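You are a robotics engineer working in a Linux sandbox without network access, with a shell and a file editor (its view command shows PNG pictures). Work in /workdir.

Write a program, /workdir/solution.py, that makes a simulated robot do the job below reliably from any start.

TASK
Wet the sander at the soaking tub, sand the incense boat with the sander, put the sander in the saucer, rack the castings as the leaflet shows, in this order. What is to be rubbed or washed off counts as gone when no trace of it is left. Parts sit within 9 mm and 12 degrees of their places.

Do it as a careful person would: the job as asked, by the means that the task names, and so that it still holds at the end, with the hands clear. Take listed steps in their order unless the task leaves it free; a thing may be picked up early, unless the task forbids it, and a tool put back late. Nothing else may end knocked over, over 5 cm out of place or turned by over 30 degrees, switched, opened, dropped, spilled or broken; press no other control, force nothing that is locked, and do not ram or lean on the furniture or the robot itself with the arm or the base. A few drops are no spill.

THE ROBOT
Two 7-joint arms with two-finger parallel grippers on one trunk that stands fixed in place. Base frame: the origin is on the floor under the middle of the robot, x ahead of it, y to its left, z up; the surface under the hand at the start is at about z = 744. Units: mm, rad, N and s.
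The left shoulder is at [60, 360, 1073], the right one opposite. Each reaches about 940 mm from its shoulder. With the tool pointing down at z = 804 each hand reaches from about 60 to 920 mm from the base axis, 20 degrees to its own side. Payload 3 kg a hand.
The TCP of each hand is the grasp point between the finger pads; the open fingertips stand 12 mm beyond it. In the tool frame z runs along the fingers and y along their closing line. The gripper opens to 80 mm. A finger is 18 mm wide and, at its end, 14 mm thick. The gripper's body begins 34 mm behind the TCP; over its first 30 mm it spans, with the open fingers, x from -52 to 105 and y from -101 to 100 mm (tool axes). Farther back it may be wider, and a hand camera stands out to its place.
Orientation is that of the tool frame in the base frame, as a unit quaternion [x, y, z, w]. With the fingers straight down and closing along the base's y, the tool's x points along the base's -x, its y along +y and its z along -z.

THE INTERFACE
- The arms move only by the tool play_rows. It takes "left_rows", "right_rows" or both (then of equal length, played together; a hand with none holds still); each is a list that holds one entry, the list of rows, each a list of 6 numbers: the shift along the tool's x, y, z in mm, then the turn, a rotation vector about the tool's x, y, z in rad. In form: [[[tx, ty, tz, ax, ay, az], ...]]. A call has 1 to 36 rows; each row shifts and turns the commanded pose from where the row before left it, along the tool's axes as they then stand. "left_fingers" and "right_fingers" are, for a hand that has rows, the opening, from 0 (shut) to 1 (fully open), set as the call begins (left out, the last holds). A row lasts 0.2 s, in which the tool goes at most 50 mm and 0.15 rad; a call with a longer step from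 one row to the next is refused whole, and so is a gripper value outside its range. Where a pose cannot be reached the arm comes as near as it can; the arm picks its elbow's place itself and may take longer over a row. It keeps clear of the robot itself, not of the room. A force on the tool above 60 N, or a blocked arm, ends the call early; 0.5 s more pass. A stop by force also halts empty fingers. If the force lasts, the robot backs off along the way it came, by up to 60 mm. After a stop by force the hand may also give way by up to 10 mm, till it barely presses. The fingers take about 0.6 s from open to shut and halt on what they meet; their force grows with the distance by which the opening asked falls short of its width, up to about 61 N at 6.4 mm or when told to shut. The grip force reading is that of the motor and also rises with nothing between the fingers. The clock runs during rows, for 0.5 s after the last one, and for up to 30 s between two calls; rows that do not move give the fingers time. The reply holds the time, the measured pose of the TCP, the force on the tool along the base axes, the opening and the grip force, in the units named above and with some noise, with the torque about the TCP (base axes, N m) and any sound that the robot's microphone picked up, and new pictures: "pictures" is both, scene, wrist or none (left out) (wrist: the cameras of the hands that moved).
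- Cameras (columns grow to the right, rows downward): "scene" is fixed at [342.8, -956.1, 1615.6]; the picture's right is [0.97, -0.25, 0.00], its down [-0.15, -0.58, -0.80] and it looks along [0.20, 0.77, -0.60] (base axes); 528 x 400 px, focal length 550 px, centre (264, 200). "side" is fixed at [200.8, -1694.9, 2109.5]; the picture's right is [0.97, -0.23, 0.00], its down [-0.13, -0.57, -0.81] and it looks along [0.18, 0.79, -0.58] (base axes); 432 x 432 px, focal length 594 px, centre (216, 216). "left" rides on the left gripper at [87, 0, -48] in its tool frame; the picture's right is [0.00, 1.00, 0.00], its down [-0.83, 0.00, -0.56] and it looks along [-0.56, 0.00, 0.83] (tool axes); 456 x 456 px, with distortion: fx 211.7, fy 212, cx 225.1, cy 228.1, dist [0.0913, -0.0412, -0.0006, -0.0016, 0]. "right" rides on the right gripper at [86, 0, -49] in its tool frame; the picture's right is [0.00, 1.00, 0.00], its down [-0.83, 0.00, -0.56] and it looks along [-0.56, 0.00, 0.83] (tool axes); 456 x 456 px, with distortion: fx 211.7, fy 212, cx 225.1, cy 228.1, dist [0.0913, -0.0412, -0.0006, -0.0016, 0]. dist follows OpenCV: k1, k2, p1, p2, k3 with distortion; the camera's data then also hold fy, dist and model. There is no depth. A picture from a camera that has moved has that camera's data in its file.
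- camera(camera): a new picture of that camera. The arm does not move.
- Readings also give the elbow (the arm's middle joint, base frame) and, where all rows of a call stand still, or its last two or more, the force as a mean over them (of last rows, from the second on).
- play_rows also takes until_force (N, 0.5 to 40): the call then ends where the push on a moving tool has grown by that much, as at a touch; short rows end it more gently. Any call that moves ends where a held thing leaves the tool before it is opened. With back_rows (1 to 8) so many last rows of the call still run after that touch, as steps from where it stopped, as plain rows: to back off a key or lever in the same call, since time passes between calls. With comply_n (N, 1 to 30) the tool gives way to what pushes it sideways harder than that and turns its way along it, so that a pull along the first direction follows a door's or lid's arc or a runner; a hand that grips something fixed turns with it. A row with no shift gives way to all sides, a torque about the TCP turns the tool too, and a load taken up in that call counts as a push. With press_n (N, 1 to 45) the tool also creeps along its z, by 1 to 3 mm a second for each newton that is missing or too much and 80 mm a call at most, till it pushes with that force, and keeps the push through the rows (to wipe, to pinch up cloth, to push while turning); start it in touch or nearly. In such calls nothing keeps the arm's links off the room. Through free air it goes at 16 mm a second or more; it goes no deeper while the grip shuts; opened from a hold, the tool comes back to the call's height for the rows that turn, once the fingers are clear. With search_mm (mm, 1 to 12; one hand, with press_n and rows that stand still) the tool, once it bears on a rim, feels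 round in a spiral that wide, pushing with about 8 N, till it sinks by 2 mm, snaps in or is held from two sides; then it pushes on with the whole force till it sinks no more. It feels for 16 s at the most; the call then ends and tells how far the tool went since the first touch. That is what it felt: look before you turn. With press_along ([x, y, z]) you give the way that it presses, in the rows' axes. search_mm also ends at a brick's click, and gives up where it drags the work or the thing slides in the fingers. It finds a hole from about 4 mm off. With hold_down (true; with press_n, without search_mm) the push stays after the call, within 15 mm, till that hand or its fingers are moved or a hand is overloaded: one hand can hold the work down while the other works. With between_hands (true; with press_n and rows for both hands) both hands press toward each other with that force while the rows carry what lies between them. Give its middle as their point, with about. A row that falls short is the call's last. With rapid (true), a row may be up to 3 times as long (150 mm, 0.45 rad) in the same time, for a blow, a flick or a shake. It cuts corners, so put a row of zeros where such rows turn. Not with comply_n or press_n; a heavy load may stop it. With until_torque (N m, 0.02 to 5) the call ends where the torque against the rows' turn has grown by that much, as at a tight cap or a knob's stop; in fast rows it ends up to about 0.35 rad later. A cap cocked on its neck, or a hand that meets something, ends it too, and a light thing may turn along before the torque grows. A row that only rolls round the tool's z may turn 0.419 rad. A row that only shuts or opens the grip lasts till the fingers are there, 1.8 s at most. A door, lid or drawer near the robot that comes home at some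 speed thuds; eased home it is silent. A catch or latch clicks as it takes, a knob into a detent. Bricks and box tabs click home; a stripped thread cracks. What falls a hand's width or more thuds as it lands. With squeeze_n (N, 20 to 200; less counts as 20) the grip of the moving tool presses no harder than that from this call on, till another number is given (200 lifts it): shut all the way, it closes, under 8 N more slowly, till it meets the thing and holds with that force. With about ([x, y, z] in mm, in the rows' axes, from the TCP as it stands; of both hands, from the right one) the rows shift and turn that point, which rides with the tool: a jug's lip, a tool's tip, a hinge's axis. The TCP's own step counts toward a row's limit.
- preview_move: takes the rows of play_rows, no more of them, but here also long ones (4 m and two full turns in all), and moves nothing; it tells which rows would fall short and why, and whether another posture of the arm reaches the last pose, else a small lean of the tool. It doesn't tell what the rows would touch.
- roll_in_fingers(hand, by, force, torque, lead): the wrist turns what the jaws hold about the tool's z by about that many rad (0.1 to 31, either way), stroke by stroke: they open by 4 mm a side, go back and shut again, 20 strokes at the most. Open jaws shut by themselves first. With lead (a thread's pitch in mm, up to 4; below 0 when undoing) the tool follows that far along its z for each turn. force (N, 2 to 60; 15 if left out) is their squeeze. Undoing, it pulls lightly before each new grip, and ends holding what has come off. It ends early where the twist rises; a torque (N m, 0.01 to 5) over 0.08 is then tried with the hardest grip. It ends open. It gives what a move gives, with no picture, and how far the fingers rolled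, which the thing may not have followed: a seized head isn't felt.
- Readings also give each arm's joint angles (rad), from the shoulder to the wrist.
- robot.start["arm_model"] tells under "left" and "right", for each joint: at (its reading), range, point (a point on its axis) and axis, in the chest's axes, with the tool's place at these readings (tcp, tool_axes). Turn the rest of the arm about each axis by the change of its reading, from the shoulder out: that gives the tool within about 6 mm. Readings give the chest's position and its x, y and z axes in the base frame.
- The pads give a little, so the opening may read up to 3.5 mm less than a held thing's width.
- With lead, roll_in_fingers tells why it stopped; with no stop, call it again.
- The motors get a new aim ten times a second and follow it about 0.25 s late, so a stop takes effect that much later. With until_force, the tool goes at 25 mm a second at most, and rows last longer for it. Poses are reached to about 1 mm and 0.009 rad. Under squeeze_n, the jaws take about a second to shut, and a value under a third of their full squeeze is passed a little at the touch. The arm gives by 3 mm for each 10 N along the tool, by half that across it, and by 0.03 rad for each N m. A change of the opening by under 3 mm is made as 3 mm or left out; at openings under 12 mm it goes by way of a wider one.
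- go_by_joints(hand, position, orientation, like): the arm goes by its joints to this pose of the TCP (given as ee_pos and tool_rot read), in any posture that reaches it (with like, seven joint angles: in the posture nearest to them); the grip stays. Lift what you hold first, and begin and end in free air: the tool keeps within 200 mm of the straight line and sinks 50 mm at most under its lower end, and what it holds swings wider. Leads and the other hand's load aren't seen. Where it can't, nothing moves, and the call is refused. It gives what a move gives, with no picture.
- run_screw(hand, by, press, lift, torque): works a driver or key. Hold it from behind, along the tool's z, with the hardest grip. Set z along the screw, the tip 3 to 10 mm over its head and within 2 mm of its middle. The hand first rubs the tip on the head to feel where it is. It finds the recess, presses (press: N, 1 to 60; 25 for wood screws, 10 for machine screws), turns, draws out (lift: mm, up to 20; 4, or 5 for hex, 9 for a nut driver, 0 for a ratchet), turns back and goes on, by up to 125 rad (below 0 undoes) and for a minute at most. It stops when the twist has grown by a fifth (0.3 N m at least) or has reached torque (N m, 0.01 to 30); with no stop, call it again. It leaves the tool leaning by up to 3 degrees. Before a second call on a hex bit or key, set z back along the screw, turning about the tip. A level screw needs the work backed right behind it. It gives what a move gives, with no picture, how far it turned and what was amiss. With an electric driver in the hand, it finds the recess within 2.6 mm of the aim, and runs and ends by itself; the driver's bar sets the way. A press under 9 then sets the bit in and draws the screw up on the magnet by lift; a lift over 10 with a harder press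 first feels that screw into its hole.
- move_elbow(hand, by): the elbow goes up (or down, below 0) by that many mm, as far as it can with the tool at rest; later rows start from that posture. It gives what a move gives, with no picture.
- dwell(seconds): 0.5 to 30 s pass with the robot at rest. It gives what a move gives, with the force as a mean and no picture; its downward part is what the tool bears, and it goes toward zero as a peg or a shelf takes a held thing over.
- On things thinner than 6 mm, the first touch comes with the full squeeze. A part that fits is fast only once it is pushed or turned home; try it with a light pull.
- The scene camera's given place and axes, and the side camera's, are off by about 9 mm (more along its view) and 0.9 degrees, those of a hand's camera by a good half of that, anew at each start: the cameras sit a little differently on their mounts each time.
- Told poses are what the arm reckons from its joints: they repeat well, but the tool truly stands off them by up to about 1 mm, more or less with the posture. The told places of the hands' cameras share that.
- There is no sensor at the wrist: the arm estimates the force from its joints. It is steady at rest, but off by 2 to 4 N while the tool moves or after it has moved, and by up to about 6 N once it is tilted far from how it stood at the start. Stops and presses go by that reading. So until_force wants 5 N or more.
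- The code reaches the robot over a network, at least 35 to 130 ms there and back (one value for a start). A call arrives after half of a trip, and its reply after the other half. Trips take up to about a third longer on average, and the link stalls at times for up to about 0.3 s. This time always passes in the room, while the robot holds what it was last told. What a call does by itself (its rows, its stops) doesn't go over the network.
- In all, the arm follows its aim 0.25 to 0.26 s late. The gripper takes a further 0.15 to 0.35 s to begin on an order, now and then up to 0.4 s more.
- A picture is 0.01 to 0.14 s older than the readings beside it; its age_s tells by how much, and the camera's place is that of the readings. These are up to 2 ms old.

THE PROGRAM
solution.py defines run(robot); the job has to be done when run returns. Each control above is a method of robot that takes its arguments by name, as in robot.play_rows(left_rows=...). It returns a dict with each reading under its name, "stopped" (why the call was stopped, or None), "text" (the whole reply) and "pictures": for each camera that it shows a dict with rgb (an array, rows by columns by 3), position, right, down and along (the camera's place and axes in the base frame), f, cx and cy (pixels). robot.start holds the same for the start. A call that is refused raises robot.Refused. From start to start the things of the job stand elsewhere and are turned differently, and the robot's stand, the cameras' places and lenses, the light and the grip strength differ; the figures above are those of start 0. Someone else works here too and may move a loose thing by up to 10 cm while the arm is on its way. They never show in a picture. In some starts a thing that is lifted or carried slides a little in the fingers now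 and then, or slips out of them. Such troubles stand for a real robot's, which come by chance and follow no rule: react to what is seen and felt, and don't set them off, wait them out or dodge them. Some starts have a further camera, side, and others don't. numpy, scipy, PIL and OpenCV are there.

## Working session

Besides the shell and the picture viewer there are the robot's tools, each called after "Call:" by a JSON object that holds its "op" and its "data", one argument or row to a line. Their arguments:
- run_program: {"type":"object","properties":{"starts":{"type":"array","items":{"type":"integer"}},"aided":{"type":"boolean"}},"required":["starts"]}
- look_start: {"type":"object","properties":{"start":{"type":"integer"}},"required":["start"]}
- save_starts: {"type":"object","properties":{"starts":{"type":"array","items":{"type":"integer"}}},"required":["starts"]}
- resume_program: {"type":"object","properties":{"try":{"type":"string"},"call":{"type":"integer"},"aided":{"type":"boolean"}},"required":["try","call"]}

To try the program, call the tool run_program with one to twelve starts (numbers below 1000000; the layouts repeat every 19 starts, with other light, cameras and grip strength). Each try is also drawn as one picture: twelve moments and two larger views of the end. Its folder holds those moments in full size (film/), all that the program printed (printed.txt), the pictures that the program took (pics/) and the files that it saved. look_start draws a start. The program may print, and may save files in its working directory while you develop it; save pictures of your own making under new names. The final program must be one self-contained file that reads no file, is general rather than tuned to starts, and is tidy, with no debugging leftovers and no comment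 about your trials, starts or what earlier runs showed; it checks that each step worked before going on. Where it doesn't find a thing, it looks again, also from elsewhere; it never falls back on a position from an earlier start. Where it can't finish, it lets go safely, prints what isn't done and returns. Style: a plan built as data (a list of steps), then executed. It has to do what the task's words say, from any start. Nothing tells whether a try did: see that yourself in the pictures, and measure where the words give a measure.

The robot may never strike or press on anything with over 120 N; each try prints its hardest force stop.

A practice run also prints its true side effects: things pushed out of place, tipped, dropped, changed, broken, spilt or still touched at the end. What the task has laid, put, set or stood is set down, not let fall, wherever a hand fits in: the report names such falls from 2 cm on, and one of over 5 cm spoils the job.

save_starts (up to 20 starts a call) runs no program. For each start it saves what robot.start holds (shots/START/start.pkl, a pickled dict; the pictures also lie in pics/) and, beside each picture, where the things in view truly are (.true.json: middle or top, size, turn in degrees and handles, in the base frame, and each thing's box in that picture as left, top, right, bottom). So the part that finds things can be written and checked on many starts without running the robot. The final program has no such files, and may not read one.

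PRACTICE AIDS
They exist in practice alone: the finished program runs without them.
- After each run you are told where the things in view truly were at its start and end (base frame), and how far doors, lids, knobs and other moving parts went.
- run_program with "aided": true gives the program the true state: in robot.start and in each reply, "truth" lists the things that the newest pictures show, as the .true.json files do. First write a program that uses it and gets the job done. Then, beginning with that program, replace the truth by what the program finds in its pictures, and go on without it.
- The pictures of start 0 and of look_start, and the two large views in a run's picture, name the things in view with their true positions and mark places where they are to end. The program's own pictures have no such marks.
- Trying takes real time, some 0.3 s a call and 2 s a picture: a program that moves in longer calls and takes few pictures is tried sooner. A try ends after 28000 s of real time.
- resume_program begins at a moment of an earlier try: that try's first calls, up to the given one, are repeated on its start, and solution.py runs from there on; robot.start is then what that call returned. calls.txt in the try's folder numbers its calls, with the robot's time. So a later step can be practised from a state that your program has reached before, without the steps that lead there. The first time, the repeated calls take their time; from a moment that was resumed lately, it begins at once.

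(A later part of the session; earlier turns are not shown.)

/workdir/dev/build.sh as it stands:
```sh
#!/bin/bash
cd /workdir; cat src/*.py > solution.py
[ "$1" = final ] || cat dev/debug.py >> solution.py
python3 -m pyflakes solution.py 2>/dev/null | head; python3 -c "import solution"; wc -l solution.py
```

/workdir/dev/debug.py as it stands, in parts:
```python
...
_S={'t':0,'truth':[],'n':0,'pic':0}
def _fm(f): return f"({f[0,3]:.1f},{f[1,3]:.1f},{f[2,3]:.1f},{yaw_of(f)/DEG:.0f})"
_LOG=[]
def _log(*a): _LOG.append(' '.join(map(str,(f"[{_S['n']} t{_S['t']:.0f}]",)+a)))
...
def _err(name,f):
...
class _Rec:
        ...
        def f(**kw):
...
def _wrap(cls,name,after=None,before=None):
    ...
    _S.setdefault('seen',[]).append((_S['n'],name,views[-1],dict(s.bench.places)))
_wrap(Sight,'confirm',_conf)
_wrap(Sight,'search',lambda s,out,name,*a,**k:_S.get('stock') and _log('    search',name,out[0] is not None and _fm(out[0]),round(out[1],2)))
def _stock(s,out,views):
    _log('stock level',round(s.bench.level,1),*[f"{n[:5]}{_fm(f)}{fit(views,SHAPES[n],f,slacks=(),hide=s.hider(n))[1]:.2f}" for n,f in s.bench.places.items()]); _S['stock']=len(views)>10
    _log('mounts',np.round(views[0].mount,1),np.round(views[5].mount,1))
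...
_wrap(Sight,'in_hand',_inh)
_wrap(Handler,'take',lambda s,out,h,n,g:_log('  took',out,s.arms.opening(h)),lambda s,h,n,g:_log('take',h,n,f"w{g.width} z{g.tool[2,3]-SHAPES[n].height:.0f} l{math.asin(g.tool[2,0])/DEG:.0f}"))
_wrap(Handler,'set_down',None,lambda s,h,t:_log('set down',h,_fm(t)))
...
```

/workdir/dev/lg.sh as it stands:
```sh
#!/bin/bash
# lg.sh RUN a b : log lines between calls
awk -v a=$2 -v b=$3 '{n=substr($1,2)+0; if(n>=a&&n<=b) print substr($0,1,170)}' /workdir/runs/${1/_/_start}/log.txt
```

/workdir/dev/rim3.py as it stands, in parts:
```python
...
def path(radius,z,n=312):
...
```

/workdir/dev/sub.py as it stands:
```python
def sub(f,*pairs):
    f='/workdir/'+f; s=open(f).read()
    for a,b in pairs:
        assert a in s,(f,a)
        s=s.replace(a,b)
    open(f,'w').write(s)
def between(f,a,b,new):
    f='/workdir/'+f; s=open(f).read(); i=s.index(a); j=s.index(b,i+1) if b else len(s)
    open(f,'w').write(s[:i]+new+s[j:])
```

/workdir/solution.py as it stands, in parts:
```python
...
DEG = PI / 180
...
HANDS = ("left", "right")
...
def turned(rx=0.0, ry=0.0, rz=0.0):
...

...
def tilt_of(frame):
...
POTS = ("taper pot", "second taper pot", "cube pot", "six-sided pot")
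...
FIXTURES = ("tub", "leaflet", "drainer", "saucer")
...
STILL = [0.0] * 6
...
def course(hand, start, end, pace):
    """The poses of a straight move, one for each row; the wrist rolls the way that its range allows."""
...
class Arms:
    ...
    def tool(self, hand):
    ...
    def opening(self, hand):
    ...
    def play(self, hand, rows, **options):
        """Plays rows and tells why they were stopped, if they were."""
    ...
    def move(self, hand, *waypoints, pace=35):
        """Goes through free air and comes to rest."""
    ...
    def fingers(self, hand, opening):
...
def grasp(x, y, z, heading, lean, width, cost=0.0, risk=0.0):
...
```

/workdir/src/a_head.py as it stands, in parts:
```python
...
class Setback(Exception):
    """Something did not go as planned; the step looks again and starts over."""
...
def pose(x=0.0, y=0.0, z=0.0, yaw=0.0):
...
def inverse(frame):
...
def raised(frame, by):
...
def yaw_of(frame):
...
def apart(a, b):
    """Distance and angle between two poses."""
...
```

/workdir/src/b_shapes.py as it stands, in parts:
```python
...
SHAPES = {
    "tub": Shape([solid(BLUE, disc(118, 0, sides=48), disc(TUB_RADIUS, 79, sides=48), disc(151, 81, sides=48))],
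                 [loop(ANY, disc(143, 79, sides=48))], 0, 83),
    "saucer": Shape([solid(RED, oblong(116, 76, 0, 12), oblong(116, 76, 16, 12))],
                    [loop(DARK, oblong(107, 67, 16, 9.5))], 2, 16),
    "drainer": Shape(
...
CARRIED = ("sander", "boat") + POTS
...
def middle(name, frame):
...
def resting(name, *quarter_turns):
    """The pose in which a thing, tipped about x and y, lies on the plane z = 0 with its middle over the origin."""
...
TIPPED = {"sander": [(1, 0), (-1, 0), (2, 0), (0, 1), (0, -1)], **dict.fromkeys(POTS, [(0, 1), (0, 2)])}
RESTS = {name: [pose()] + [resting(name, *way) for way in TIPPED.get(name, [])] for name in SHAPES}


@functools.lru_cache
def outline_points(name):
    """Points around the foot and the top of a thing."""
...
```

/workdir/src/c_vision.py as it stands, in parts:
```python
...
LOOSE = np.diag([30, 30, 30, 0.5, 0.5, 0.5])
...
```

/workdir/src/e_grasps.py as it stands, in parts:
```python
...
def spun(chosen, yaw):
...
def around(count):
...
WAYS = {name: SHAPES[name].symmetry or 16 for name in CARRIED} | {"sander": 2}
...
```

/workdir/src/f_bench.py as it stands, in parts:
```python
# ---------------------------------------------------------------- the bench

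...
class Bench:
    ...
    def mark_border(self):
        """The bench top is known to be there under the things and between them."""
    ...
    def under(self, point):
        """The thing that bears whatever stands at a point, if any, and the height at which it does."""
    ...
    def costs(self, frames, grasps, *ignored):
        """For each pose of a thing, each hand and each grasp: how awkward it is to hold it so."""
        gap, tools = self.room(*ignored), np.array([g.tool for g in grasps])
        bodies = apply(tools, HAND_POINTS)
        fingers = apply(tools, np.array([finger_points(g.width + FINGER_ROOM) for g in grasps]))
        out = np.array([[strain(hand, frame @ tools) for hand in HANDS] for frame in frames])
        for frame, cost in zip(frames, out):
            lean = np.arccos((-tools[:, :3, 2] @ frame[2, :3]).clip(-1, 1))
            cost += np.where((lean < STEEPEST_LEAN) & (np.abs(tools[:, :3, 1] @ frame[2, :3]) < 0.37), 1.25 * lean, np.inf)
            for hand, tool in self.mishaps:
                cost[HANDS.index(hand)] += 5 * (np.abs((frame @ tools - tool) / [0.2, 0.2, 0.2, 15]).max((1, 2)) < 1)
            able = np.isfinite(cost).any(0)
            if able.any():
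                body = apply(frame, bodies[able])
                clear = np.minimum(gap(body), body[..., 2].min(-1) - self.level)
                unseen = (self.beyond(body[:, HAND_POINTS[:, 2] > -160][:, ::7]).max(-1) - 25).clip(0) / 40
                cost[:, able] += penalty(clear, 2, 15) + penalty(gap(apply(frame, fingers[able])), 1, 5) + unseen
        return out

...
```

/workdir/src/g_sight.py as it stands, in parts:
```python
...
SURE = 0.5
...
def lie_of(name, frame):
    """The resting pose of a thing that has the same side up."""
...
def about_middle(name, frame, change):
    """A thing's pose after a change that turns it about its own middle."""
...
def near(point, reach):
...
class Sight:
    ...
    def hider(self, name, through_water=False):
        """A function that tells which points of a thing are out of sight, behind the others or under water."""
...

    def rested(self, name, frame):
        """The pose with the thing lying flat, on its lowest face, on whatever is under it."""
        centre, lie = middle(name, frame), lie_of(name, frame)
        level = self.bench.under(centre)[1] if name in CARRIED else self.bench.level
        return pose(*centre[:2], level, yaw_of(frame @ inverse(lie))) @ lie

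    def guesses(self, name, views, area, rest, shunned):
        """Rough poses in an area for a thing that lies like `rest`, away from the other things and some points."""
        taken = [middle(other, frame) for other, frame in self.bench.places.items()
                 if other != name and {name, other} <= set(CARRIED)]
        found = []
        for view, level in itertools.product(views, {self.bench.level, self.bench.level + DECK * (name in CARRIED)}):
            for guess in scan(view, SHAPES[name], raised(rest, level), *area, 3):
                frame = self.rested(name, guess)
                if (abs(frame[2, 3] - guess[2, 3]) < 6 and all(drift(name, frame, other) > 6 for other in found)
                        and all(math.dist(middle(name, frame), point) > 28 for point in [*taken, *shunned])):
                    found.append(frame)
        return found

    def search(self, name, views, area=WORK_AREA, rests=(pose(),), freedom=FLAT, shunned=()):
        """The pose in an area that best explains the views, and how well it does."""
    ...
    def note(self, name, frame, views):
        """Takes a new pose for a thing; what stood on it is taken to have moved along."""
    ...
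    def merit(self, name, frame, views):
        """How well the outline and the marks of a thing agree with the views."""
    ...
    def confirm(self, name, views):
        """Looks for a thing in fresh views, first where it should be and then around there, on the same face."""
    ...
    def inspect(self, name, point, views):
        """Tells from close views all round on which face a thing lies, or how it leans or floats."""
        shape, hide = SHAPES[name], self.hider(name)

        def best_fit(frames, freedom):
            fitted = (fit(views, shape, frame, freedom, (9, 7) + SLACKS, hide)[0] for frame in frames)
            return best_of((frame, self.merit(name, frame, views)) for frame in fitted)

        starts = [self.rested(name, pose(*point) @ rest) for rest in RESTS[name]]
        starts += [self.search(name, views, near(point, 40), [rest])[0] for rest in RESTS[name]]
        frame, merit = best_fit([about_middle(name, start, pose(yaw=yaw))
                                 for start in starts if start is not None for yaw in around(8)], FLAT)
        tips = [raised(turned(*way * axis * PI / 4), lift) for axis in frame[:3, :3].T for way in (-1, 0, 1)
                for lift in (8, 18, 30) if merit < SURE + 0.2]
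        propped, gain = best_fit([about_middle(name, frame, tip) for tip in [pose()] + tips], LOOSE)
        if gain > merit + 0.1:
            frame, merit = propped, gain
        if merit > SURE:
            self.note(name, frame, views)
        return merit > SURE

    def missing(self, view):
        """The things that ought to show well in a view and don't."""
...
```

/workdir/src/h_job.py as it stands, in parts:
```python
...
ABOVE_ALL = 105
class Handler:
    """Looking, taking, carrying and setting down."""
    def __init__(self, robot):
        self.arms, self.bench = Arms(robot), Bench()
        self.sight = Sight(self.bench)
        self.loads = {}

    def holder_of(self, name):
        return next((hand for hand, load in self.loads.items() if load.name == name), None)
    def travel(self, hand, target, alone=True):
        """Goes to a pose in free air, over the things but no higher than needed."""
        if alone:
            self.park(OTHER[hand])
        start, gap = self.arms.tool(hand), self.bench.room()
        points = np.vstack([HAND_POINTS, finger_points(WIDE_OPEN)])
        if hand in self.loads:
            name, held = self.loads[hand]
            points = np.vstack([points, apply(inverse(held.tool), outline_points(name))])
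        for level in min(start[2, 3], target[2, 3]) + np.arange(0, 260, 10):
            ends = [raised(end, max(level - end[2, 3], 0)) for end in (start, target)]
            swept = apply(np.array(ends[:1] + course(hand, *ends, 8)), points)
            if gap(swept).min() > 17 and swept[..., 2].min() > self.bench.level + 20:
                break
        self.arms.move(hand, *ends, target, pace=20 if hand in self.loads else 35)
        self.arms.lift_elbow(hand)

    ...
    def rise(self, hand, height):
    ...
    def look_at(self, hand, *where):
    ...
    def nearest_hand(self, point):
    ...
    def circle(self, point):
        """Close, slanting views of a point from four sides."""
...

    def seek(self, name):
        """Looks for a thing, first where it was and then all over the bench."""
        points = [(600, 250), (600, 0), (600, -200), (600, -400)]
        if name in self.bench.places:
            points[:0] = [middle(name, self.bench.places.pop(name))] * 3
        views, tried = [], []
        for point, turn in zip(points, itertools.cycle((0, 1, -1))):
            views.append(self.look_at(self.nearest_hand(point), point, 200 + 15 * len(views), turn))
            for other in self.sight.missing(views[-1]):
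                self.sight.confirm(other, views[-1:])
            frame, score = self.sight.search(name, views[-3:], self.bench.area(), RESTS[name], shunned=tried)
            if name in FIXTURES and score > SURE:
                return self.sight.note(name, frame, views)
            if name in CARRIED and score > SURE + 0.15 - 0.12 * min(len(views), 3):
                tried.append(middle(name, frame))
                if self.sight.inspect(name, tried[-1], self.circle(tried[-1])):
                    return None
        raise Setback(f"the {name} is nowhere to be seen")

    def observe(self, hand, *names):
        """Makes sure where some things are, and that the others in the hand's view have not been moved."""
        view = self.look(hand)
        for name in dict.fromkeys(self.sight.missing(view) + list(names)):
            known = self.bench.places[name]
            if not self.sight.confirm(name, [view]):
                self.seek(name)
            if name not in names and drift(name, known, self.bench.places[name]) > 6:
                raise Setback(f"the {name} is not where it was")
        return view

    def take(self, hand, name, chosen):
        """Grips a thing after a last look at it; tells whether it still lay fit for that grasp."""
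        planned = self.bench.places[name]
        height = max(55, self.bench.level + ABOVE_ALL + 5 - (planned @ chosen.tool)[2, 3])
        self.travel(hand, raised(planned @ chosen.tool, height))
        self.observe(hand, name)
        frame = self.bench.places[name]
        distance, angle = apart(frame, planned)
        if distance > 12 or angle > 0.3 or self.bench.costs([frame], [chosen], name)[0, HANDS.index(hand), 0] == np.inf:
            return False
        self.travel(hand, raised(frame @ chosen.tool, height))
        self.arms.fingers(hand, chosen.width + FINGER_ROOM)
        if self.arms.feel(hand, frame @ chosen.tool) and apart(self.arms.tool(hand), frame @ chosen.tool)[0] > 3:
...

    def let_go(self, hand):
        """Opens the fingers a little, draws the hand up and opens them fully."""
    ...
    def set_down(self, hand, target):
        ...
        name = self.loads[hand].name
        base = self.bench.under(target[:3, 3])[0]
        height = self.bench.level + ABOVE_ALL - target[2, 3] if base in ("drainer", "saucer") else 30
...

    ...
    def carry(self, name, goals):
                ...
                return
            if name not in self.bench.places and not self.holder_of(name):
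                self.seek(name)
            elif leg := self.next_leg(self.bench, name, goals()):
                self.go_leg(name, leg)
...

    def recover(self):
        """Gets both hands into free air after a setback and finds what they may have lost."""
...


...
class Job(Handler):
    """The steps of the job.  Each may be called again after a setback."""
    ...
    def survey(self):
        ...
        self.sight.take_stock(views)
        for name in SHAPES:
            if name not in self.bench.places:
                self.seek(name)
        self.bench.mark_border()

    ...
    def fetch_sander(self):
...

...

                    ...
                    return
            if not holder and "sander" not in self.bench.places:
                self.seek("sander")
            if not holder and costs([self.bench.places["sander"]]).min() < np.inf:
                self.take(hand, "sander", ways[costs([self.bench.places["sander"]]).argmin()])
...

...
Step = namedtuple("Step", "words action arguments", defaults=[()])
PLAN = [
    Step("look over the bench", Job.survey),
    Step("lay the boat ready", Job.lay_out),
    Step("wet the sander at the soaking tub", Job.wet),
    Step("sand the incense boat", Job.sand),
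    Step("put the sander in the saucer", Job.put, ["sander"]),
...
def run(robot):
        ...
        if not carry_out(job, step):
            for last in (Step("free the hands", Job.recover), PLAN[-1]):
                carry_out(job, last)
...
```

```bash
cd /workdir; python3 - <<'EOF'
import sys; sys.path.insert(0,'dev')
from sub import *
sub('src/b_shapes.py',('''for name in SHAPES}


@functools''','''for name in SHAPES}
AFLOAT = {"sander": [raised(resting("sander", way, 0), 10) for way in (0.5, 1.5)]}


@functools'''))
sub('src/g_sight.py',
('''                frame = self.rested(name, guess)
                if (abs(frame[2, 3] - guess[2, 3]) < 6 and''','''                frame = raised(guess, self.support(name, guess) - level)
                if (abs(frame[2, 3] - guess[2, 3]) < 6 and'''),
('''    def rested(''','''    def support(self, name, frame):
        return self.bench.under(middle(name, frame))[1] if name in CARRIED else self.bench.level

    def rested('''),
('''        centre, lie = middle(name, frame), lie_of(name, frame)
        level = self.bench.under(centre)[1] if name in CARRIED else self.bench.level
        return pose(*centre[:2], level, yaw_of(frame @ inverse(lie))) @ lie
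''','''        lie = lie_of(name, frame)
        return pose(*middle(name, frame)[:2], self.support(name, frame), yaw_of(frame @ inverse(lie))) @ lie
'''),
('''        if merit > SURE:
            self.note(name, frame, views)
        return merit > SURE
''','''        if merit < SURE + 0.1:
            return False
        self.note(name, frame, views)
        return True
'''))
between('src/h_job.py','    def seek','    def observe','''    def seek(self, name):
        """Looks for a thing, first around where it was and then all over the bench."""
        looks = [((600, y), self.bench.area()) for y in (250, 0, -200, -400)]
        if name in self.bench.places:
            last = middle(name, self.bench.places.pop(name))
            looks[:0] = [(last, near(last, 170))] * 3
        views, tried = [], []
        for (point, area), turn in zip(looks, itertools.cycle((0, 1, -1))):
            views.append(self.look_at(self.nearest_hand(point), point, 200 + 15 * len(views), turn))
            for other in self.sight.missing(views[-1]):
                self.sight.confirm(other, views[-1:])
            frame, score = self.sight.search(name, views[-1:], area, RESTS[name] + AFLOAT.get(name, []), shunned=tried)
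            if score > SURE - 0.06 * min(len(views) - 1, 2):
                tried.append(middle(name, frame))
                if self.sight.inspect(name, frame, self.circle(tried[-1])):
                    return
        raise Setback(f"the {name} is nowhere to be seen")

''')
sub('src/h_job.py',
('''        planned = self.bench.places[name]
        height = max(55, self.bench.level + ABOVE_ALL + 5 - (planned @ chosen.tool)[2, 3])
        self.travel(hand, raised(planned @ chosen.tool, height))
        self.observe(hand, name)
        frame = self.bench.places[name]
        distance, angle = apart(frame, planned)
''','''        planned = self.bench.places[name] @ chosen.tool
        height = max(55, self.bench.level + ABOVE_ALL + 5 - planned[2, 3])
        self.travel(hand, raised(planned, height))
        self.observe(hand, name)
        frame = self.bench.places[name]
        chosen = min((spun(chosen, turn) for turn in around(WAYS[name])), key=lambda g: apart(frame @ g.tool, planned)[1])
        distance, angle = apart(frame @ chosen.tool, planned)
'''))
EOF
grep -n "def inspect" -A26 src/g_sight.py; grep -c ok /tmp/mc1.txt; grep -v " ok " /tmp/mc1.txt | sed 's/FAILED.*|//' | cut -c1-150
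```

```text
140:    def inspect(self, name, point, views):
141-        """Tells from close views all round on which face a thing lies, or how it leans or floats."""
142-        shape, hide = SHAPES[name], self.hider(name)
143-
144-        def best_fit(frames, freedom):
145-            fitted = (fit(views, shape, frame, freedom, (9, 7) + SLACKS, hide)[0] for frame in frames)
146-            return best_of((frame, self.merit(name, frame, views)) for frame in fitted)
147-
148-        starts = [self.rested(name, pose(*point) @ rest) for rest in RESTS[name]]
149-        starts += [self.search(name, views, near(point, 40), [rest])[0] for rest in RESTS[name]]
150-        frame, merit = best_fit([about_middle(name, start, pose(yaw=yaw))
151-                                 for start in starts if start is not None for yaw in around(8)], FLAT)
152-        tips = [raised(turned(*way * axis * PI / 4), lift) for axis in frame[:3, :3].T for way in (-1, 0, 1)
153-                for lift in (8, 18, 30) if merit < SURE + 0.2]
154-        propped, gain = best_fit([about_middle(name, frame, tip) for tip in [pose()] + tips], LOOSE)
155-        if gain > merit + 0.1:
156-            frame, merit = propped, gain
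157-        if merit < SURE + 0.1:
158-            return False
159-        self.note(name, frame, views)
160-        return True
161-
162-    def missing(self, view):
163-        """The things that ought to show well in a view and don't."""
164-        names = []
165-        for name, frame in self.bench.places.items():
166-            hide = self.hider(name)
17
```

```bash
cd /workdir; python3 - <<'EOF'
import sys; sys.path.insert(0,'dev')
from sub import *
sub('src/g_sight.py',
('def inspect(self, name, point, views):','def inspect(self, name, rough, views):'),
('''floats."""
        shape, hide = SHAPES[name], self.hider(name)
''','''floats."""
        shape, hide, point = SHAPES[name], self.hider(name), middle(name, rough)
'''),
('best_fit([about_middle(name, frame, tip) for tip in [pose()] + tips], LOOSE)','best_fit([frame, rough] + [about_middle(name, frame, tip) for tip in tips], LOOSE)'))
sub('src/h_job.py',
('''views[-1:], area, RESTS[name] + AFLOAT.get(name, []), shunned=tried)
            if score > SURE - 0.06 * min(len(views) - 1, 2):
''','''views[-2:], area, RESTS[name] + AFLOAT.get(name, []), shunned=tried)
            if name in FIXTURES and score > SURE:
                self.sight.note(name, frame, views)
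                return
            if name in CARRIED and score > SURE - 0.08 * min(len(views) - 1, 2):
'''),
('''        self.loads = {}

''','''        self.loads, self.aims = {}, {}

'''),
('''        self.arms.move(hand, *ends, target, pace''','''        self.aims[hand] = target
        self.arms.move(hand, *ends, target, pace'''),
('''        for name in SHAPES:
            if name not in self.bench.places:
                self.seek(name)
        self.bench.mark_border()''','''        self.find_lost()
        self.bench.mark_border()'''),
('''            if name not in self.bench.places and not self.holder_of(name):
                self.seek(name)
            elif leg :=''','''            if leg :='''),
('''            if not holder and "sander" not in self.bench.places:
                self.seek("sander")
''',''),
('''    def observe(''','''    def find_lost(self):
        for name in SHAPES:
            if name not in self.bench.places and not self.holder_of(name):
                self.seek(name)

    def observe('''),
('Step("free the hands", Job.recover)','Step("free the hands", Job.free_hands)'),
('base = self.bench.under(target[:3, 3])[0]','base = self.bench.under(middle(name, target))[0]'))
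between('src/h_job.py','    def recover','# ------','''    def free_hands(self):
        """Gets both hands into free air and gives the names of the things that they have lost."""
        held = [load.name for load in self.loads.values()]
        for hand in sorted(HANDS, key=lambda hand: -self.arms.tool(hand)[2, 3]):
            self.arms.play(hand, [STILL] * 3)
            load = self.loads.get(hand)
            if load and self.arms.opening(hand) > load.grasp.width - 5:
                self.rise(hand, ABOVE_ALL + SHAPES[load.name].height)
            else:
                self.let_go(hand)
        return [name for name in held if not self.holder_of(name)]

    def recover(self):
        """After a setback: frees the hands, finds what is lost and shuns the poses at which it happened."""
        self.bench.mishaps += self.aims.items()
        for name in self.free_hands():
            self.seek(name)
        if self.bench.border:
            self.find_lost()


''')
sub('src/f_bench.py',('(np.abs((frame @ tools - tool) / [0.2, 0.2, 0.2, 15]).max((1, 2)) < 1)','(np.abs(frame @ tools - tool)[:, :2] < [0.2, 0.2, 0.2, 15]).all((1, 2))'))
sub('dev/debug.py',('''def _fm(f): return f"({f[0,3]:.1f},{f[1,3]:.1f},{f[2,3]:.1f},{yaw_of(f)/DEG:.0f})"''','''def _fm(f): return f"({f[0,3]:.1f},{f[1,3]:.1f},{f[2,3]:.1f},{yaw_of(f)/DEG:.0f})"+(f" T{tilt_of(f)/DEG:.0f}" if tilt_of(f)>.02 else '')'''),
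('''_wrap(Sight,'confirm',_conf)
''','''_wrap(Sight,'confirm',_conf)
_wrap(Sight,'inspect',lambda s,out,n,r,v:_log('  inspect',n,out,out and _fm(s.bench.places[n]),out and round(s.merit(n,s.bench.places[n],v),2),out and _err(n,s.bench.places[n])))
_wrap(Handler,'make_way',None,lambda s,n,g:(_log('make way',n),pickle.dump((s.bench.places,s.bench.level,s.bench.border,{h:(l.name,tuple(l.grasp)) for h,l in s.loads.items()}),open('way.pkl','wb'))))
'''),
('''l{math.asin(g.tool[2,0])/DEG:.0f}"))''','''l{math.acos(np.clip(-(s.bench.places[n]@g.tool)[2,2],-1,1))/DEG:.0f}"))'''))
EOF
cat > dev/exp_slip.py <<'EOF'

_sd=Handler.set_down
def _slippy(s,h,t):
    rng=_S.setdefault('rng',np.random.default_rng(int(s.bench.places['tub'][0,3]*100))); name,g=s.loads[h]; done=_S.setdefault('dropped',set())
    if name in done: return _sd(s,h,t)
    done.add(name); a=s.arms.tool(h); b=t@g.tool; u=rng.uniform(0,.7)**1.3
    lift=100 if name in POTS else 60
    c=course(h,raised(a,lift),raised(b,a[2,3]+lift-b[2,3]),10); p=c[int(u*len(c))]@turned(ry=rng.uniform(-.3,.3))
    s.travel(h,p); s.arms.fingers(h,80); s.arms.fingers(h,0)
    raise Setback('INJECTED '+name)
Handler.set_down=_slippy
PLAN[1:4]=[]
EOF
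dev/build.sh; cat dev/exp_slip.py >> solution.py
```

```text
1733 solution.py
```

Call:
{"op": "run_program", "data": {
  "starts": [5,10,14,17,18,16],
  "aided": true
}}

```text
start 5: the program ran to its end; ended at 887 s after 371 calls; force stops 0; side effects: none; picture: runs/024_start5/film.png
truly, at the start (base frame, mm): sander middle [565.0, 79.0, 767.0], turned 59.0 degrees; soaking tub middle [587.0, 299.0, 788.0], turned 101.0 degrees; incense boat middle [727.0, 80.0, 757.0], turned 21.0 degrees; saucer top [537.0, -95.0, 750.0], turned 102.0 degrees; peg drainer middle [729.0, -179.0, 783.0], turned -92.0 degrees; taper pot middle [657.0, 261.0, 785.0], turned 101.0 degrees; taper pot middle [625.0, 369.0, 785.0], turned 101.0 degrees; cube pot middle [517.0, 337.0, 773.0], turned 101.0 degrees; six-sided pot middle [549.0, 229.0, 778.0], turned 101.0 degrees; saucer middle [537.0, -95.0, 755.0], turned -78.0 degrees
truly, at the end (base frame, mm): sander middle [537.0, -94.0, 771.0], turned 102.0 degrees; soaking tub middle [587.0, 299.0, 788.0], turned 101.0 degrees; incense boat middle [692.0, -131.0, 770.0], turned -93.0 degrees; saucer top [537.0, -95.0, 750.0], turned 102.0 degrees; peg drainer middle [729.0, -179.0, 783.0], turned -92.0 degrees; taper pot middle [772.0, -269.0, 799.0], turned -4.0 degrees; taper pot middle [779.0, -99.0, 799.0], turned 14.0 degrees; cube pot middle [506.0, 343.0, 773.0], turned 106.0 degrees; six-sided pot middle [549.0, 229.0, 778.0], turned 102.0 degrees
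[46] put the sander in the saucer: INJECTED sander
[92] rack the incense boat: INJECTED boat
[145] rack a taper pot: INJECTED taper pot
[210] rack the other taper pot: INJECTED second taper pot
[310] rack the cube pot: INJECTED cube pot
[326] rack the cube pot: no hand can bring the cube pot to its place
[333] rack the cube pot: no hand can bring the cube pot to its place
[339] rack the cube pot: no hand can bring the cube pot to its place
[345] rack the cube pot: no hand can bring the cube pot to its place
[351] rack the cube pot: no hand can bring the cube pot to its place
[357] rack the cube pot: no hand can bring the cube pot to its place
[363] rack the cube pot: no hand can bring the cube pot to its place
[371] Not done: rack the cube pot; rack the six-sided pot; check that all is in its place

start 10: the program ran to its end; ended at 947 s after 400 calls; force stops 0; side effects: none; picture: runs/024_start10/film.png
truly, at the start (base frame, mm): sander middle [473.0, -95.0, 750.0], turned 178.0 degrees; soaking tub middle [526.0, 217.0, 772.0], turned 105.0 degrees; incense boat middle [584.0, -40.0, 740.0], turned 57.0 degrees; saucer top [521.0, -339.0, 734.0], turned 99.0 degrees; peg drainer middle [680.0, -251.0, 766.0], turned -71.0 degrees; taper pot middle [598.0, 183.0, 768.0], turned 105.0 degrees; taper pot middle [559.0, 290.0, 768.0], turned 105.0 degrees; cube pot middle [453.0, 251.0, 756.0], turned 105.0 degrees; six-sided pot middle [492.0, 145.0, 761.0], turned 105.0 degrees; saucer middle [521.0, -339.0, 738.0], turned -81.0 degrees; liner flask middle [707.0, -517.0, 784.0], turned -77.0 degrees; drainer leaflet middle [854.0, 50.0, 863.0], turned -74.0 degrees; soap pump middle [804.0, -536.0, 792.0], turned -77.0 degrees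; soap holder middle [618.0, -599.0, 742.0], turned -77.0 degrees; dispenser sleeve middle [726.0, -600.0, 773.0], turned -77.0 degrees; pump stand middle [814.0, -533.0, 769.0], turned -77.0 degrees
truly, at the end (base frame, mm): sander middle [521.0, -340.0, 754.0], turned 100.0 degrees; soaking tub middle [534.0, 226.0, 772.0], turned 105.0 degrees; incense boat middle [625.0, -224.0, 753.0], turned -70.0 degrees; saucer top [522.0, -339.0, 734.0], turned 99.0 degrees; peg drainer middle [680.0, -251.0, 766.0], turned -71.0 degrees; taper pot middle [754.0, -318.0, 782.0], turned -88.0 degrees; taper pot middle [695.0, -151.0, 782.0], turned 152.0 degrees; cube pot middle [726.0, -235.0, 770.0], turned 19.0 degrees; six-sided pot middle [599.0, 296.0, 761.0], turned -138.0 degrees; saucer middle [522.0, -339.0, 738.0], turned -81.0 degrees
[40] put the sander in the saucer: the right hand did not close on the sander as it should
[58] put the sander in the saucer: INJECTED sander
[101] rack the incense boat: INJECTED boat
[148] rack a taper pot: INJECTED taper pot
[198] rack the other taper pot: INJECTED second taper pot
[249] rack the cube pot: INJECTED cube pot
[310] rack the six-sided pot: INJECTED six-sided pot
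[346] rack the six-sided pot: the right hand met something on its way down to the six-sided pot
[359] rack the six-sided pot: no hand can bring the six-sided pot to its place
[366] rack the six-sided pot: no hand can bring the six-sided pot to its place
[372] rack the six-sided pot: no hand can bring the six-sided pot to its place
[378] rack the six-sided pot: no hand can bring the six-sided pot to its place
[384] rack the six-sided pot: no hand can bring the six-sided pot to its place
[390] rack the six-sided pot: no hand can bring the six-sided pot to its place
[400] Not done: rack the six-sided pot; check that all is in its place

start 14: the program ran to its end; ended at 992 s after 401 calls; force stops 0; side effects: none; picture: runs/024_start14/film.png
truly, at the start (base frame, mm): sander middle [486.0, 26.0, 759.0], turned 109.0 degrees; soaking tub middle [548.0, 253.0, 781.0], turned 103.0 degrees; incense boat middle [621.0, -10.0, 749.0], turned -119.0 degrees; saucer top [495.0, -107.0, 743.0], turned -59.0 degrees; peg drainer middle [677.0, -253.0, 775.0], turned 12.0 degrees; taper pot middle [619.0, 217.0, 777.0], turned 103.0 degrees; taper pot middle [584.0, 325.0, 777.0], turned 103.0 degrees; cube pot middle [476.0, 289.0, 765.0], turned 103.0 degrees; six-sided pot middle [512.0, 182.0, 770.0], turned 103.0 degrees; drainer leaflet middle [856.0, 106.0, 872.0], turned -77.0 degrees; saucer middle [495.0, -107.0, 747.0], turned 121.0 degrees; liner flask middle [697.0, -440.0, 793.0], turned -77.0 degrees; soap pump middle [794.0, -460.0, 801.0], turned -77.0 degrees
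truly, at the end (base frame, mm): sander middle [491.0, -106.0, 763.0], turned 123.0 degrees; soaking tub middle [548.0, 253.0, 781.0], turned 103.0 degrees; incense boat middle [641.0, -304.0, 762.0], turned 11.0 degrees; saucer top [493.0, -109.0, 743.0], turned -57.0 degrees; peg drainer middle [677.0, -253.0, 775.0], turned 12.0 degrees; taper pot middle [755.0, -190.0, 791.0], turned -55.0 degrees; taper pot middle [582.0, -229.0, 791.0], turned 123.0 degrees; cube pot middle [668.0, -207.0, 779.0], turned -79.0 degrees; six-sided pot middle [772.0, -277.0, 784.0], turned -48.0 degrees
[43] put the sander in the saucer: INJECTED sander
[93] rack the incense boat: INJECTED boat
[139] rack a taper pot: INJECTED taper pot
[203] rack the other taper pot: INJECTED second taper pot
[282] rack the cube pot: INJECTED cube pot
[327] rack the six-sided pot: INJECTED six-sided pot
[401] The job is done.

start 17: the program ran to its end; ended at 1307 s after 496 calls; force stops 0; side effects: drain tall1 on the floor; picture: runs/024_start17/film.png
truly, at the start (base frame, mm): sander middle [532.0, -105.0, 753.0], turned -92.0 degrees; soaking tub middle [570.0, 232.0, 775.0], turned 9.0 degrees; incense boat middle [647.0, -13.0, 743.0], turned -49.0 degrees; saucer top [552.0, -235.0, 737.0], turned 107.0 degrees; peg drainer middle [730.0, -267.0, 769.0], turned -73.0 degrees; taper pot middle [529.0, 163.0, 771.0], turned 9.0 degrees; taper pot middle [639.0, 191.0, 771.0], turned 9.0 degrees; cube pot middle [611.0, 301.0, 759.0], turned 9.0 degrees; six-sided pot middle [501.0, 273.0, 764.0], turned 9.0 degrees; saucer middle [552.0, -235.0, 741.0], turned -73.0 degrees; liner flask middle [732.0, -512.0, 787.0], turned -80.0 degrees; soap pump middle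 [827.0, -536.0, 795.0], turned -80.0 degrees
truly, at the end (base frame, mm): sander middle [557.0, -242.0, 757.0], turned 104.0 degrees; soaking tub middle [570.0, 232.0, 775.0], turned 9.0 degrees; incense boat middle [678.0, -234.0, 756.0], turned -73.0 degrees; saucer top [557.0, -241.0, 737.0], turned 105.0 degrees; peg drainer middle [730.0, -267.0, 769.0], turned -73.0 degrees; taper pot middle [-46.0, -260.0, 18.0], turned 88.0 degrees; taper pot middle [749.0, -168.0, 785.0], turned -45.0 degrees; cube pot middle [611.0, 301.0, 760.0], turned 9.0 degrees; six-sided pot middle [501.0, 273.0, 764.0], turned 10.0 degrees
[43] put the sander in the saucer: INJECTED sander
[67] put the sander in the saucer: the saucer is not where it was
[101] rack the incense boat: INJECTED boat
[147] rack a taper pot: INJECTED taper pot
[196] rack a taper pot: the right hand fell short: stopped in row 5 (right hand): the held thing left the tool; the commanded pose is now the measured one
[242] rack the other taper pot: INJECTED second taper pot
[312] rack the other taper pot: the second taper pot is nowhere to be seen
[340] rack the other taper pot: the second taper pot is nowhere to be seen
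[367] rack the other taper pot: the second taper pot is nowhere to be seen
[393] rack the other taper pot: the second taper pot is nowhere to be seen
[410] rack the other taper pot: the second taper pot is nowhere to be seen
[447] rack the other taper pot: the second taper pot is nowhere to be seen
[489] rack the other taper pot: the second taper pot is nowhere to be seen
[496] Not done: rack the other taper pot; rack the cube pot; rack the six-sided pot; check that all is in its place

start 18: the program ran to its end; ended at 993 s after 345 calls; force stops 0; side effects: wet block is still touched; picture: runs/024_start18/film.png
truly, at the start (base frame, mm): sander middle [510.0, -230.0, 754.0], turned 41.0 degrees; soaking tub middle [679.0, -38.0, 775.0], turned 74.0 degrees; incense boat middle [695.0, -320.0, 744.0], turned 176.0 degrees; saucer top [481.0, -351.0, 737.0], turned 64.0 degrees; peg drainer middle [618.0, -522.0, 770.0], turned -106.0 degrees; taper pot middle [724.0, -104.0, 772.0], turned 74.0 degrees; taper pot middle [745.0, 7.0, 772.0], turned 74.0 degrees; cube pot middle [634.0, 28.0, 760.0], turned 74.0 degrees; six-sided pot middle [613.0, -83.0, 765.0], turned 74.0 degrees; saucer middle [481.0, -351.0, 742.0], turned -116.0 degrees
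truly, at the end (base frame, mm): sander middle [484.0, -351.0, 922.0], turned -88.0 degrees; soaking tub middle [679.0, -38.0, 775.0], turned 74.0 degrees; incense boat middle [695.0, -320.0, 744.0], turned 176.0 degrees; saucer top [481.0, -351.0, 737.0], turned 64.0 degrees; peg drainer middle [618.0, -522.0, 770.0], turned -106.0 degrees; taper pot middle [724.0, -104.0, 772.0], turned 74.0 degrees; taper pot middle [695.0, 23.0, 772.0], turned 74.0 degrees; cube pot middle [634.0, 28.0, 760.0], turned 74.0 degrees; six-sided pot middle [613.0, -83.0, 765.0], turned 74.0 degrees; saucer middle [481.0, -351.0, 742.0], turned -116.0 degrees; drainer leaflet middle [905.0, -330.0, 866.0], turned -100.0 degrees
[31] look over the bench: the tub is nowhere to be seen
[212] look over the bench: the taper pot is nowhere to be seen
[260] put the sander in the saucer: INJECTED sander
[301] put the sander in the saucer: the right hand fell short: stopped in row 8 (right hand): the held thing left the tool; the commanded pose is now the measured one
Traceback (most recent call last):
  File "solution.py", line 1730, in run
    try: _run(rec)
         ~~~~^^^^^
  File "solution.py", line 1657, in run
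    if not carry_out(job, step):
           ~~~~~~~~~^^^^^^^^^^^
  File "solution.py", line 1647, in carry_out
    step.action(job, *step.arguments)
    ~~~~~~~~~~~^^^^^^^^^^^^^^^^^^^^^^
  File "solution.py", line 1602, in put
    self.carry(name, lambda: [self.bench.places[base] @ seat])
    ~~~~~~~~~~^^^^^^^^^^^^^^^^^^^^^^^^^^^^^^^^^^^^^^^^^^^^^^^^
  File "solution.py", line 1401, in carry
    if leg := self.next_leg(self.bench, name, goals()):
              ~~~~~~~~~~~~~^^^^^^^^^^^^^^^^^^^^^^^^^^^
  File "solution.py", line 1373, in next_leg
    return bench.route(name, goals, hands, begun)
           ~~~~~~~~~~~^^^^^^^^^^^^^^^^^^^^^^^^^^^
  File "solution.py", line 906, in route
    first[HANDS.index(begun.hand), -1], fee[:, -1] = 0, np.inf
                                        ~~~^^^^^^^
OverflowError: cannot convert float infinity to integer

start 16: the program ran to its end; ended at 992 s after 411 calls; force stops 0; side effects: none; picture: runs/024_start16/film.png
truly, at the start (base frame, mm): sander middle [609.0, -61.0, 762.0], turned 35.0 degrees; soaking tub middle [621.0, 194.0, 783.0], turned 94.0 degrees; incense boat middle [788.0, -33.0, 752.0], turned -73.0 degrees; saucer top [546.0, -244.0, 745.0], turned 99.0 degrees; peg drainer middle [733.0, -296.0, 778.0], turned -99.0 degrees; taper pot middle [686.0, 147.0, 780.0], turned 94.0 degrees; taper pot middle [667.0, 259.0, 780.0], turned 94.0 degrees; cube pot middle [556.0, 241.0, 768.0], turned 94.0 degrees; six-sided pot middle [574.0, 129.0, 773.0], turned 94.0 degrees; saucer middle [546.0, -244.0, 750.0], turned -81.0 degrees; liner flask middle [719.0, -552.0, 796.0], turned -86.0 degrees; drainer leaflet middle [944.0, -23.0, 874.0], turned -87.0 degrees; soap pump middle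 [812.0, -586.0, 804.0], turned -86.0 degrees
truly, at the end (base frame, mm): sander middle [547.0, -245.0, 766.0], turned 100.0 degrees; soaking tub middle [621.0, 194.0, 783.0], turned 94.0 degrees; incense boat middle [699.0, -244.0, 765.0], turned -100.0 degrees; saucer top [546.0, -244.0, 745.0], turned 99.0 degrees; peg drainer middle [733.0, -296.0, 778.0], turned -99.0 degrees; taper pot middle [765.0, -386.0, 794.0], turned 56.0 degrees; taper pot middle [796.0, -217.0, 794.0], turned -53.0 degrees; cube pot middle [780.0, -304.0, 782.0], turned -99.0 degrees; six-sided pot middle [676.0, -376.0, 787.0], turned 81.0 degrees
[43] put the sander in the saucer: INJECTED sander
[87] rack the incense boat: INJECTED boat
[134] rack a taper pot: INJECTED taper pot
[197] rack the other taper pot: INJECTED second taper pot
[245] rack the other taper pot: the second taper pot met something on its way down
[273] rack the cube pot: INJECTED cube pot
[348] rack the six-sided pot: INJECTED six-sided pot
[411] The job is done.
```

```bash
cd /workdir; f(){ dev/lg.sh $1 $2 $3 | grep -v -e "in hand" -e "took True" -e SOUND | cut -c1-135; echo; }; f 024_18 20 45 | head -24; f 024_5 296 327; f 024_10 310 360; f 024_16 197 262; grep -c ok /tmp/mc1.txt; grep -v " ok " /tmp/mc1.txt | sed 's/FAILED.*|//' | cut -c1-150
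```

```text
[22 t45] stock level 744.0
[22 t45] mounts [ 2.5 -5.2  4.4 -5.8  7.  -3.4] [ -5.8  -8.4   1.9 -13.7  -5.3   6.2]
[22 t45] stock level 744.0
[22 t45] mounts [ 2.5 -5.2  4.4 -5.8  7.  -3.4] [ -5.8  -8.4   1.9 -13.7  -5.3   6.2]
[31 t71] PRINT look over the bench: the tub is nowhere to be seen

[298 t762]   confirm second taper pot True (771.5,-268.8,765.3,-26) 0.81 err [-0.5, 0.2, 0.3] 0.0 tilt 180
[298 t762] take left cube pot w48 z3 l0
[303 t776]   confirm cube pot True (516.4,337.0,751.3,11) 0.8 err [-0.6, -0.0, 0.3] 0.0 tilt 180
[310 t790] PRINT rack the cube pot: INJECTED cube pot
[318 t801]     search cube pot (505.7,343.0,751.3,-164) 0.88
[326 t820]     search cube pot (506.0,342.5,751.3,15) 0.78
[326 t820]     search cube pot (484.8,337.4,775.3,14) T90 0.36
[326 t820]     search cube pot (505.8,342.1,795.3,-153) T180 0.55
[326 t820]   inspect cube pot True (506.0,342.5,751.3,-75) 0.79 err [-0.0, -0.5, 0.3] -0.6 tilt 180
[326 t820] make way cube pot
[326 t820] PRINT rack the cube pot: no hand can bring the cube pot to its place

[310 t748] PRINT rack the six-sided pot: INJECTED six-sided pot
[320 t770]     search six-sided pot (555.9,181.7,760.0,-33) T90 0.18
[322 t774]     search six-sided pot (573.2,260.2,735.0,-151) 0.3
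[324 t780]     search six-sided pot (572.9,258.9,735.0,-160) 0.4
[333 t799]     search six-sided pot (591.9,286.4,735.0,43) 0.73
[333 t799]     search six-sided pot (583.9,310.1,760.0,97) T90 0.19
[333 t799]     search six-sided pot (591.7,286.3,789.0,180) T180 0.86
[333 t799]   inspect six-sided pot True (591.7,286.3,789.0,180) T180 1.1 err [-0.3, 0.3, 1.0] 18.0 tilt 0
[333 t799] take right six-sided pot w57 z-42 l45
[340 t836]   confirm six-sided pot True (589.4,284.2,789.0,-90) T180 0.85 err [-2.6, -1.8, 1.0] -12.0 tilt 0
[343 t843] STOP stopped in row 13 (right hand): the arm was blocked (forearm on something outside); the commanded pose is now the measu
[344 t845] STOP stopped in row 7 (right hand): the arm was blocked (forearm on something outside); the commanded pose is now the measur
[345 t847] STOP stopped in row 5 (right hand): the arm was blocked (forearm on something outside); the commanded pose is now the measur
[346 t848] STOP stopped in row 4 (right hand): the arm was blocked (forearm on something outside); the commanded pose is now the measur
[346 t848] PRINT rack the six-sided pot: the right hand met something on its way down to the six-sided pot
[353 t857] take left six-sided pot w57 z-42 l37
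[359 t886]     search six-sided pot (598.1,294.2,789.0,-45) T180 0.84
[359 t886]   confirm six-sided pot True (598.0,294.1,789.0,-56) T180 0.84 err [-1.0, -1.9, 1.0] 21.7 tilt 0
[359 t886]   took False 80.0
[359 t886] make way six-sided pot
[359 t886] PRINT rack the six-sided pot: no hand can bring the six-sided pot to its place

[197 t486] PRINT rack the other taper pot: INJECTED second taper pot
[205 t500]     search second taper pot (723.8,43.0,766.7,-51) T90 0.83
[215 t521]     search second taper pot (745.2,31.3,741.7,4) 0.16
[215 t521]     search second taper pot (724.1,42.9,766.7,128) T90 0.86
[215 t521]     search second taper pot (759.1,-3.1,809.7,83) T180 0.15
[215 t521]   inspect second taper pot True (724.1,42.9,766.7,128) T90 0.96 err [0.1, -0.8, -0.3] 0.0 tilt 90
[215 t521] take right second taper pot w50 z-34 l0
[217 t550]   confirm second taper pot True (724.1,42.6,766.7,128) T90 0.87 err [0.2, -1.0, -0.3] 0.0 tilt 90
[221 t561] set down right (733.1,-43.4,766.7,45) T90
[227 t573]   lowered 0.2 [-1.0, -2.1, -0.6]
[231 t578]   confirm second taper pot True (731.6,-41.0,766.7,45) T90 0.83 err [-0.3, -0.2, -0.3] 0.0 tilt 90
[231 t578] take right second taper pot w50 z-12 l30
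[233 t582]   confirm second taper pot True (731.4,-40.8,766.7,45) T90 0.81 err [-0.5, 0.0, -0.3] 0.0 tilt 90
[237 t592] set down right (765.4,-390.6,759.7,126)
[240 t600]     search drainer (731.3,-353.0,741.7,-86) 0.0
[240 t600]   confirm drainer False (733.4,-296.1,741.7,-99) 0.0 err [0.4, -0.1, -0.3] 0.6 tilt 0
[242 t607]     search drainer (733.4,-296.1,741.7,-99) 0.79
[245 t616]   lowered 62.0 [-2.9, -2.1, -0.2]
[245 t616] PRINT rack the other taper pot: the second taper pot met something on its way down
[250 t623] set down right (765.3,-390.6,759.7,103)
[252 t625]     search drainer (732.5,-297.3,741.7,-100) 0.0
[252 t625]   confirm drainer False (733.4,-296.1,741.7,-99) 0.0 err [0.4, -0.1, -0.3] 0.6 tilt 0
[254 t631]     search drainer (733.4,-296.2,741.7,-99) 0.8
[258 t644]   lowered 2.1 [-1.3, -2.8, 0.0]
[262 t649]   confirm second taper pot True (765.4,-386.3,759.7,109) 0.78 err [0.4, -0.3, -0.3] 0.0 tilt 180
[262 t649] take left cube pot w48 z3 l0

55
3 6  WAY FAIL rack the cube pot: no hand can bring the cube pot to its place
8 6  sand:r w41 l0 c2 SLIP (782,-180,35 T90) WAY FAIL put the sander in the saucer: no hand can bring the sander to its place
```

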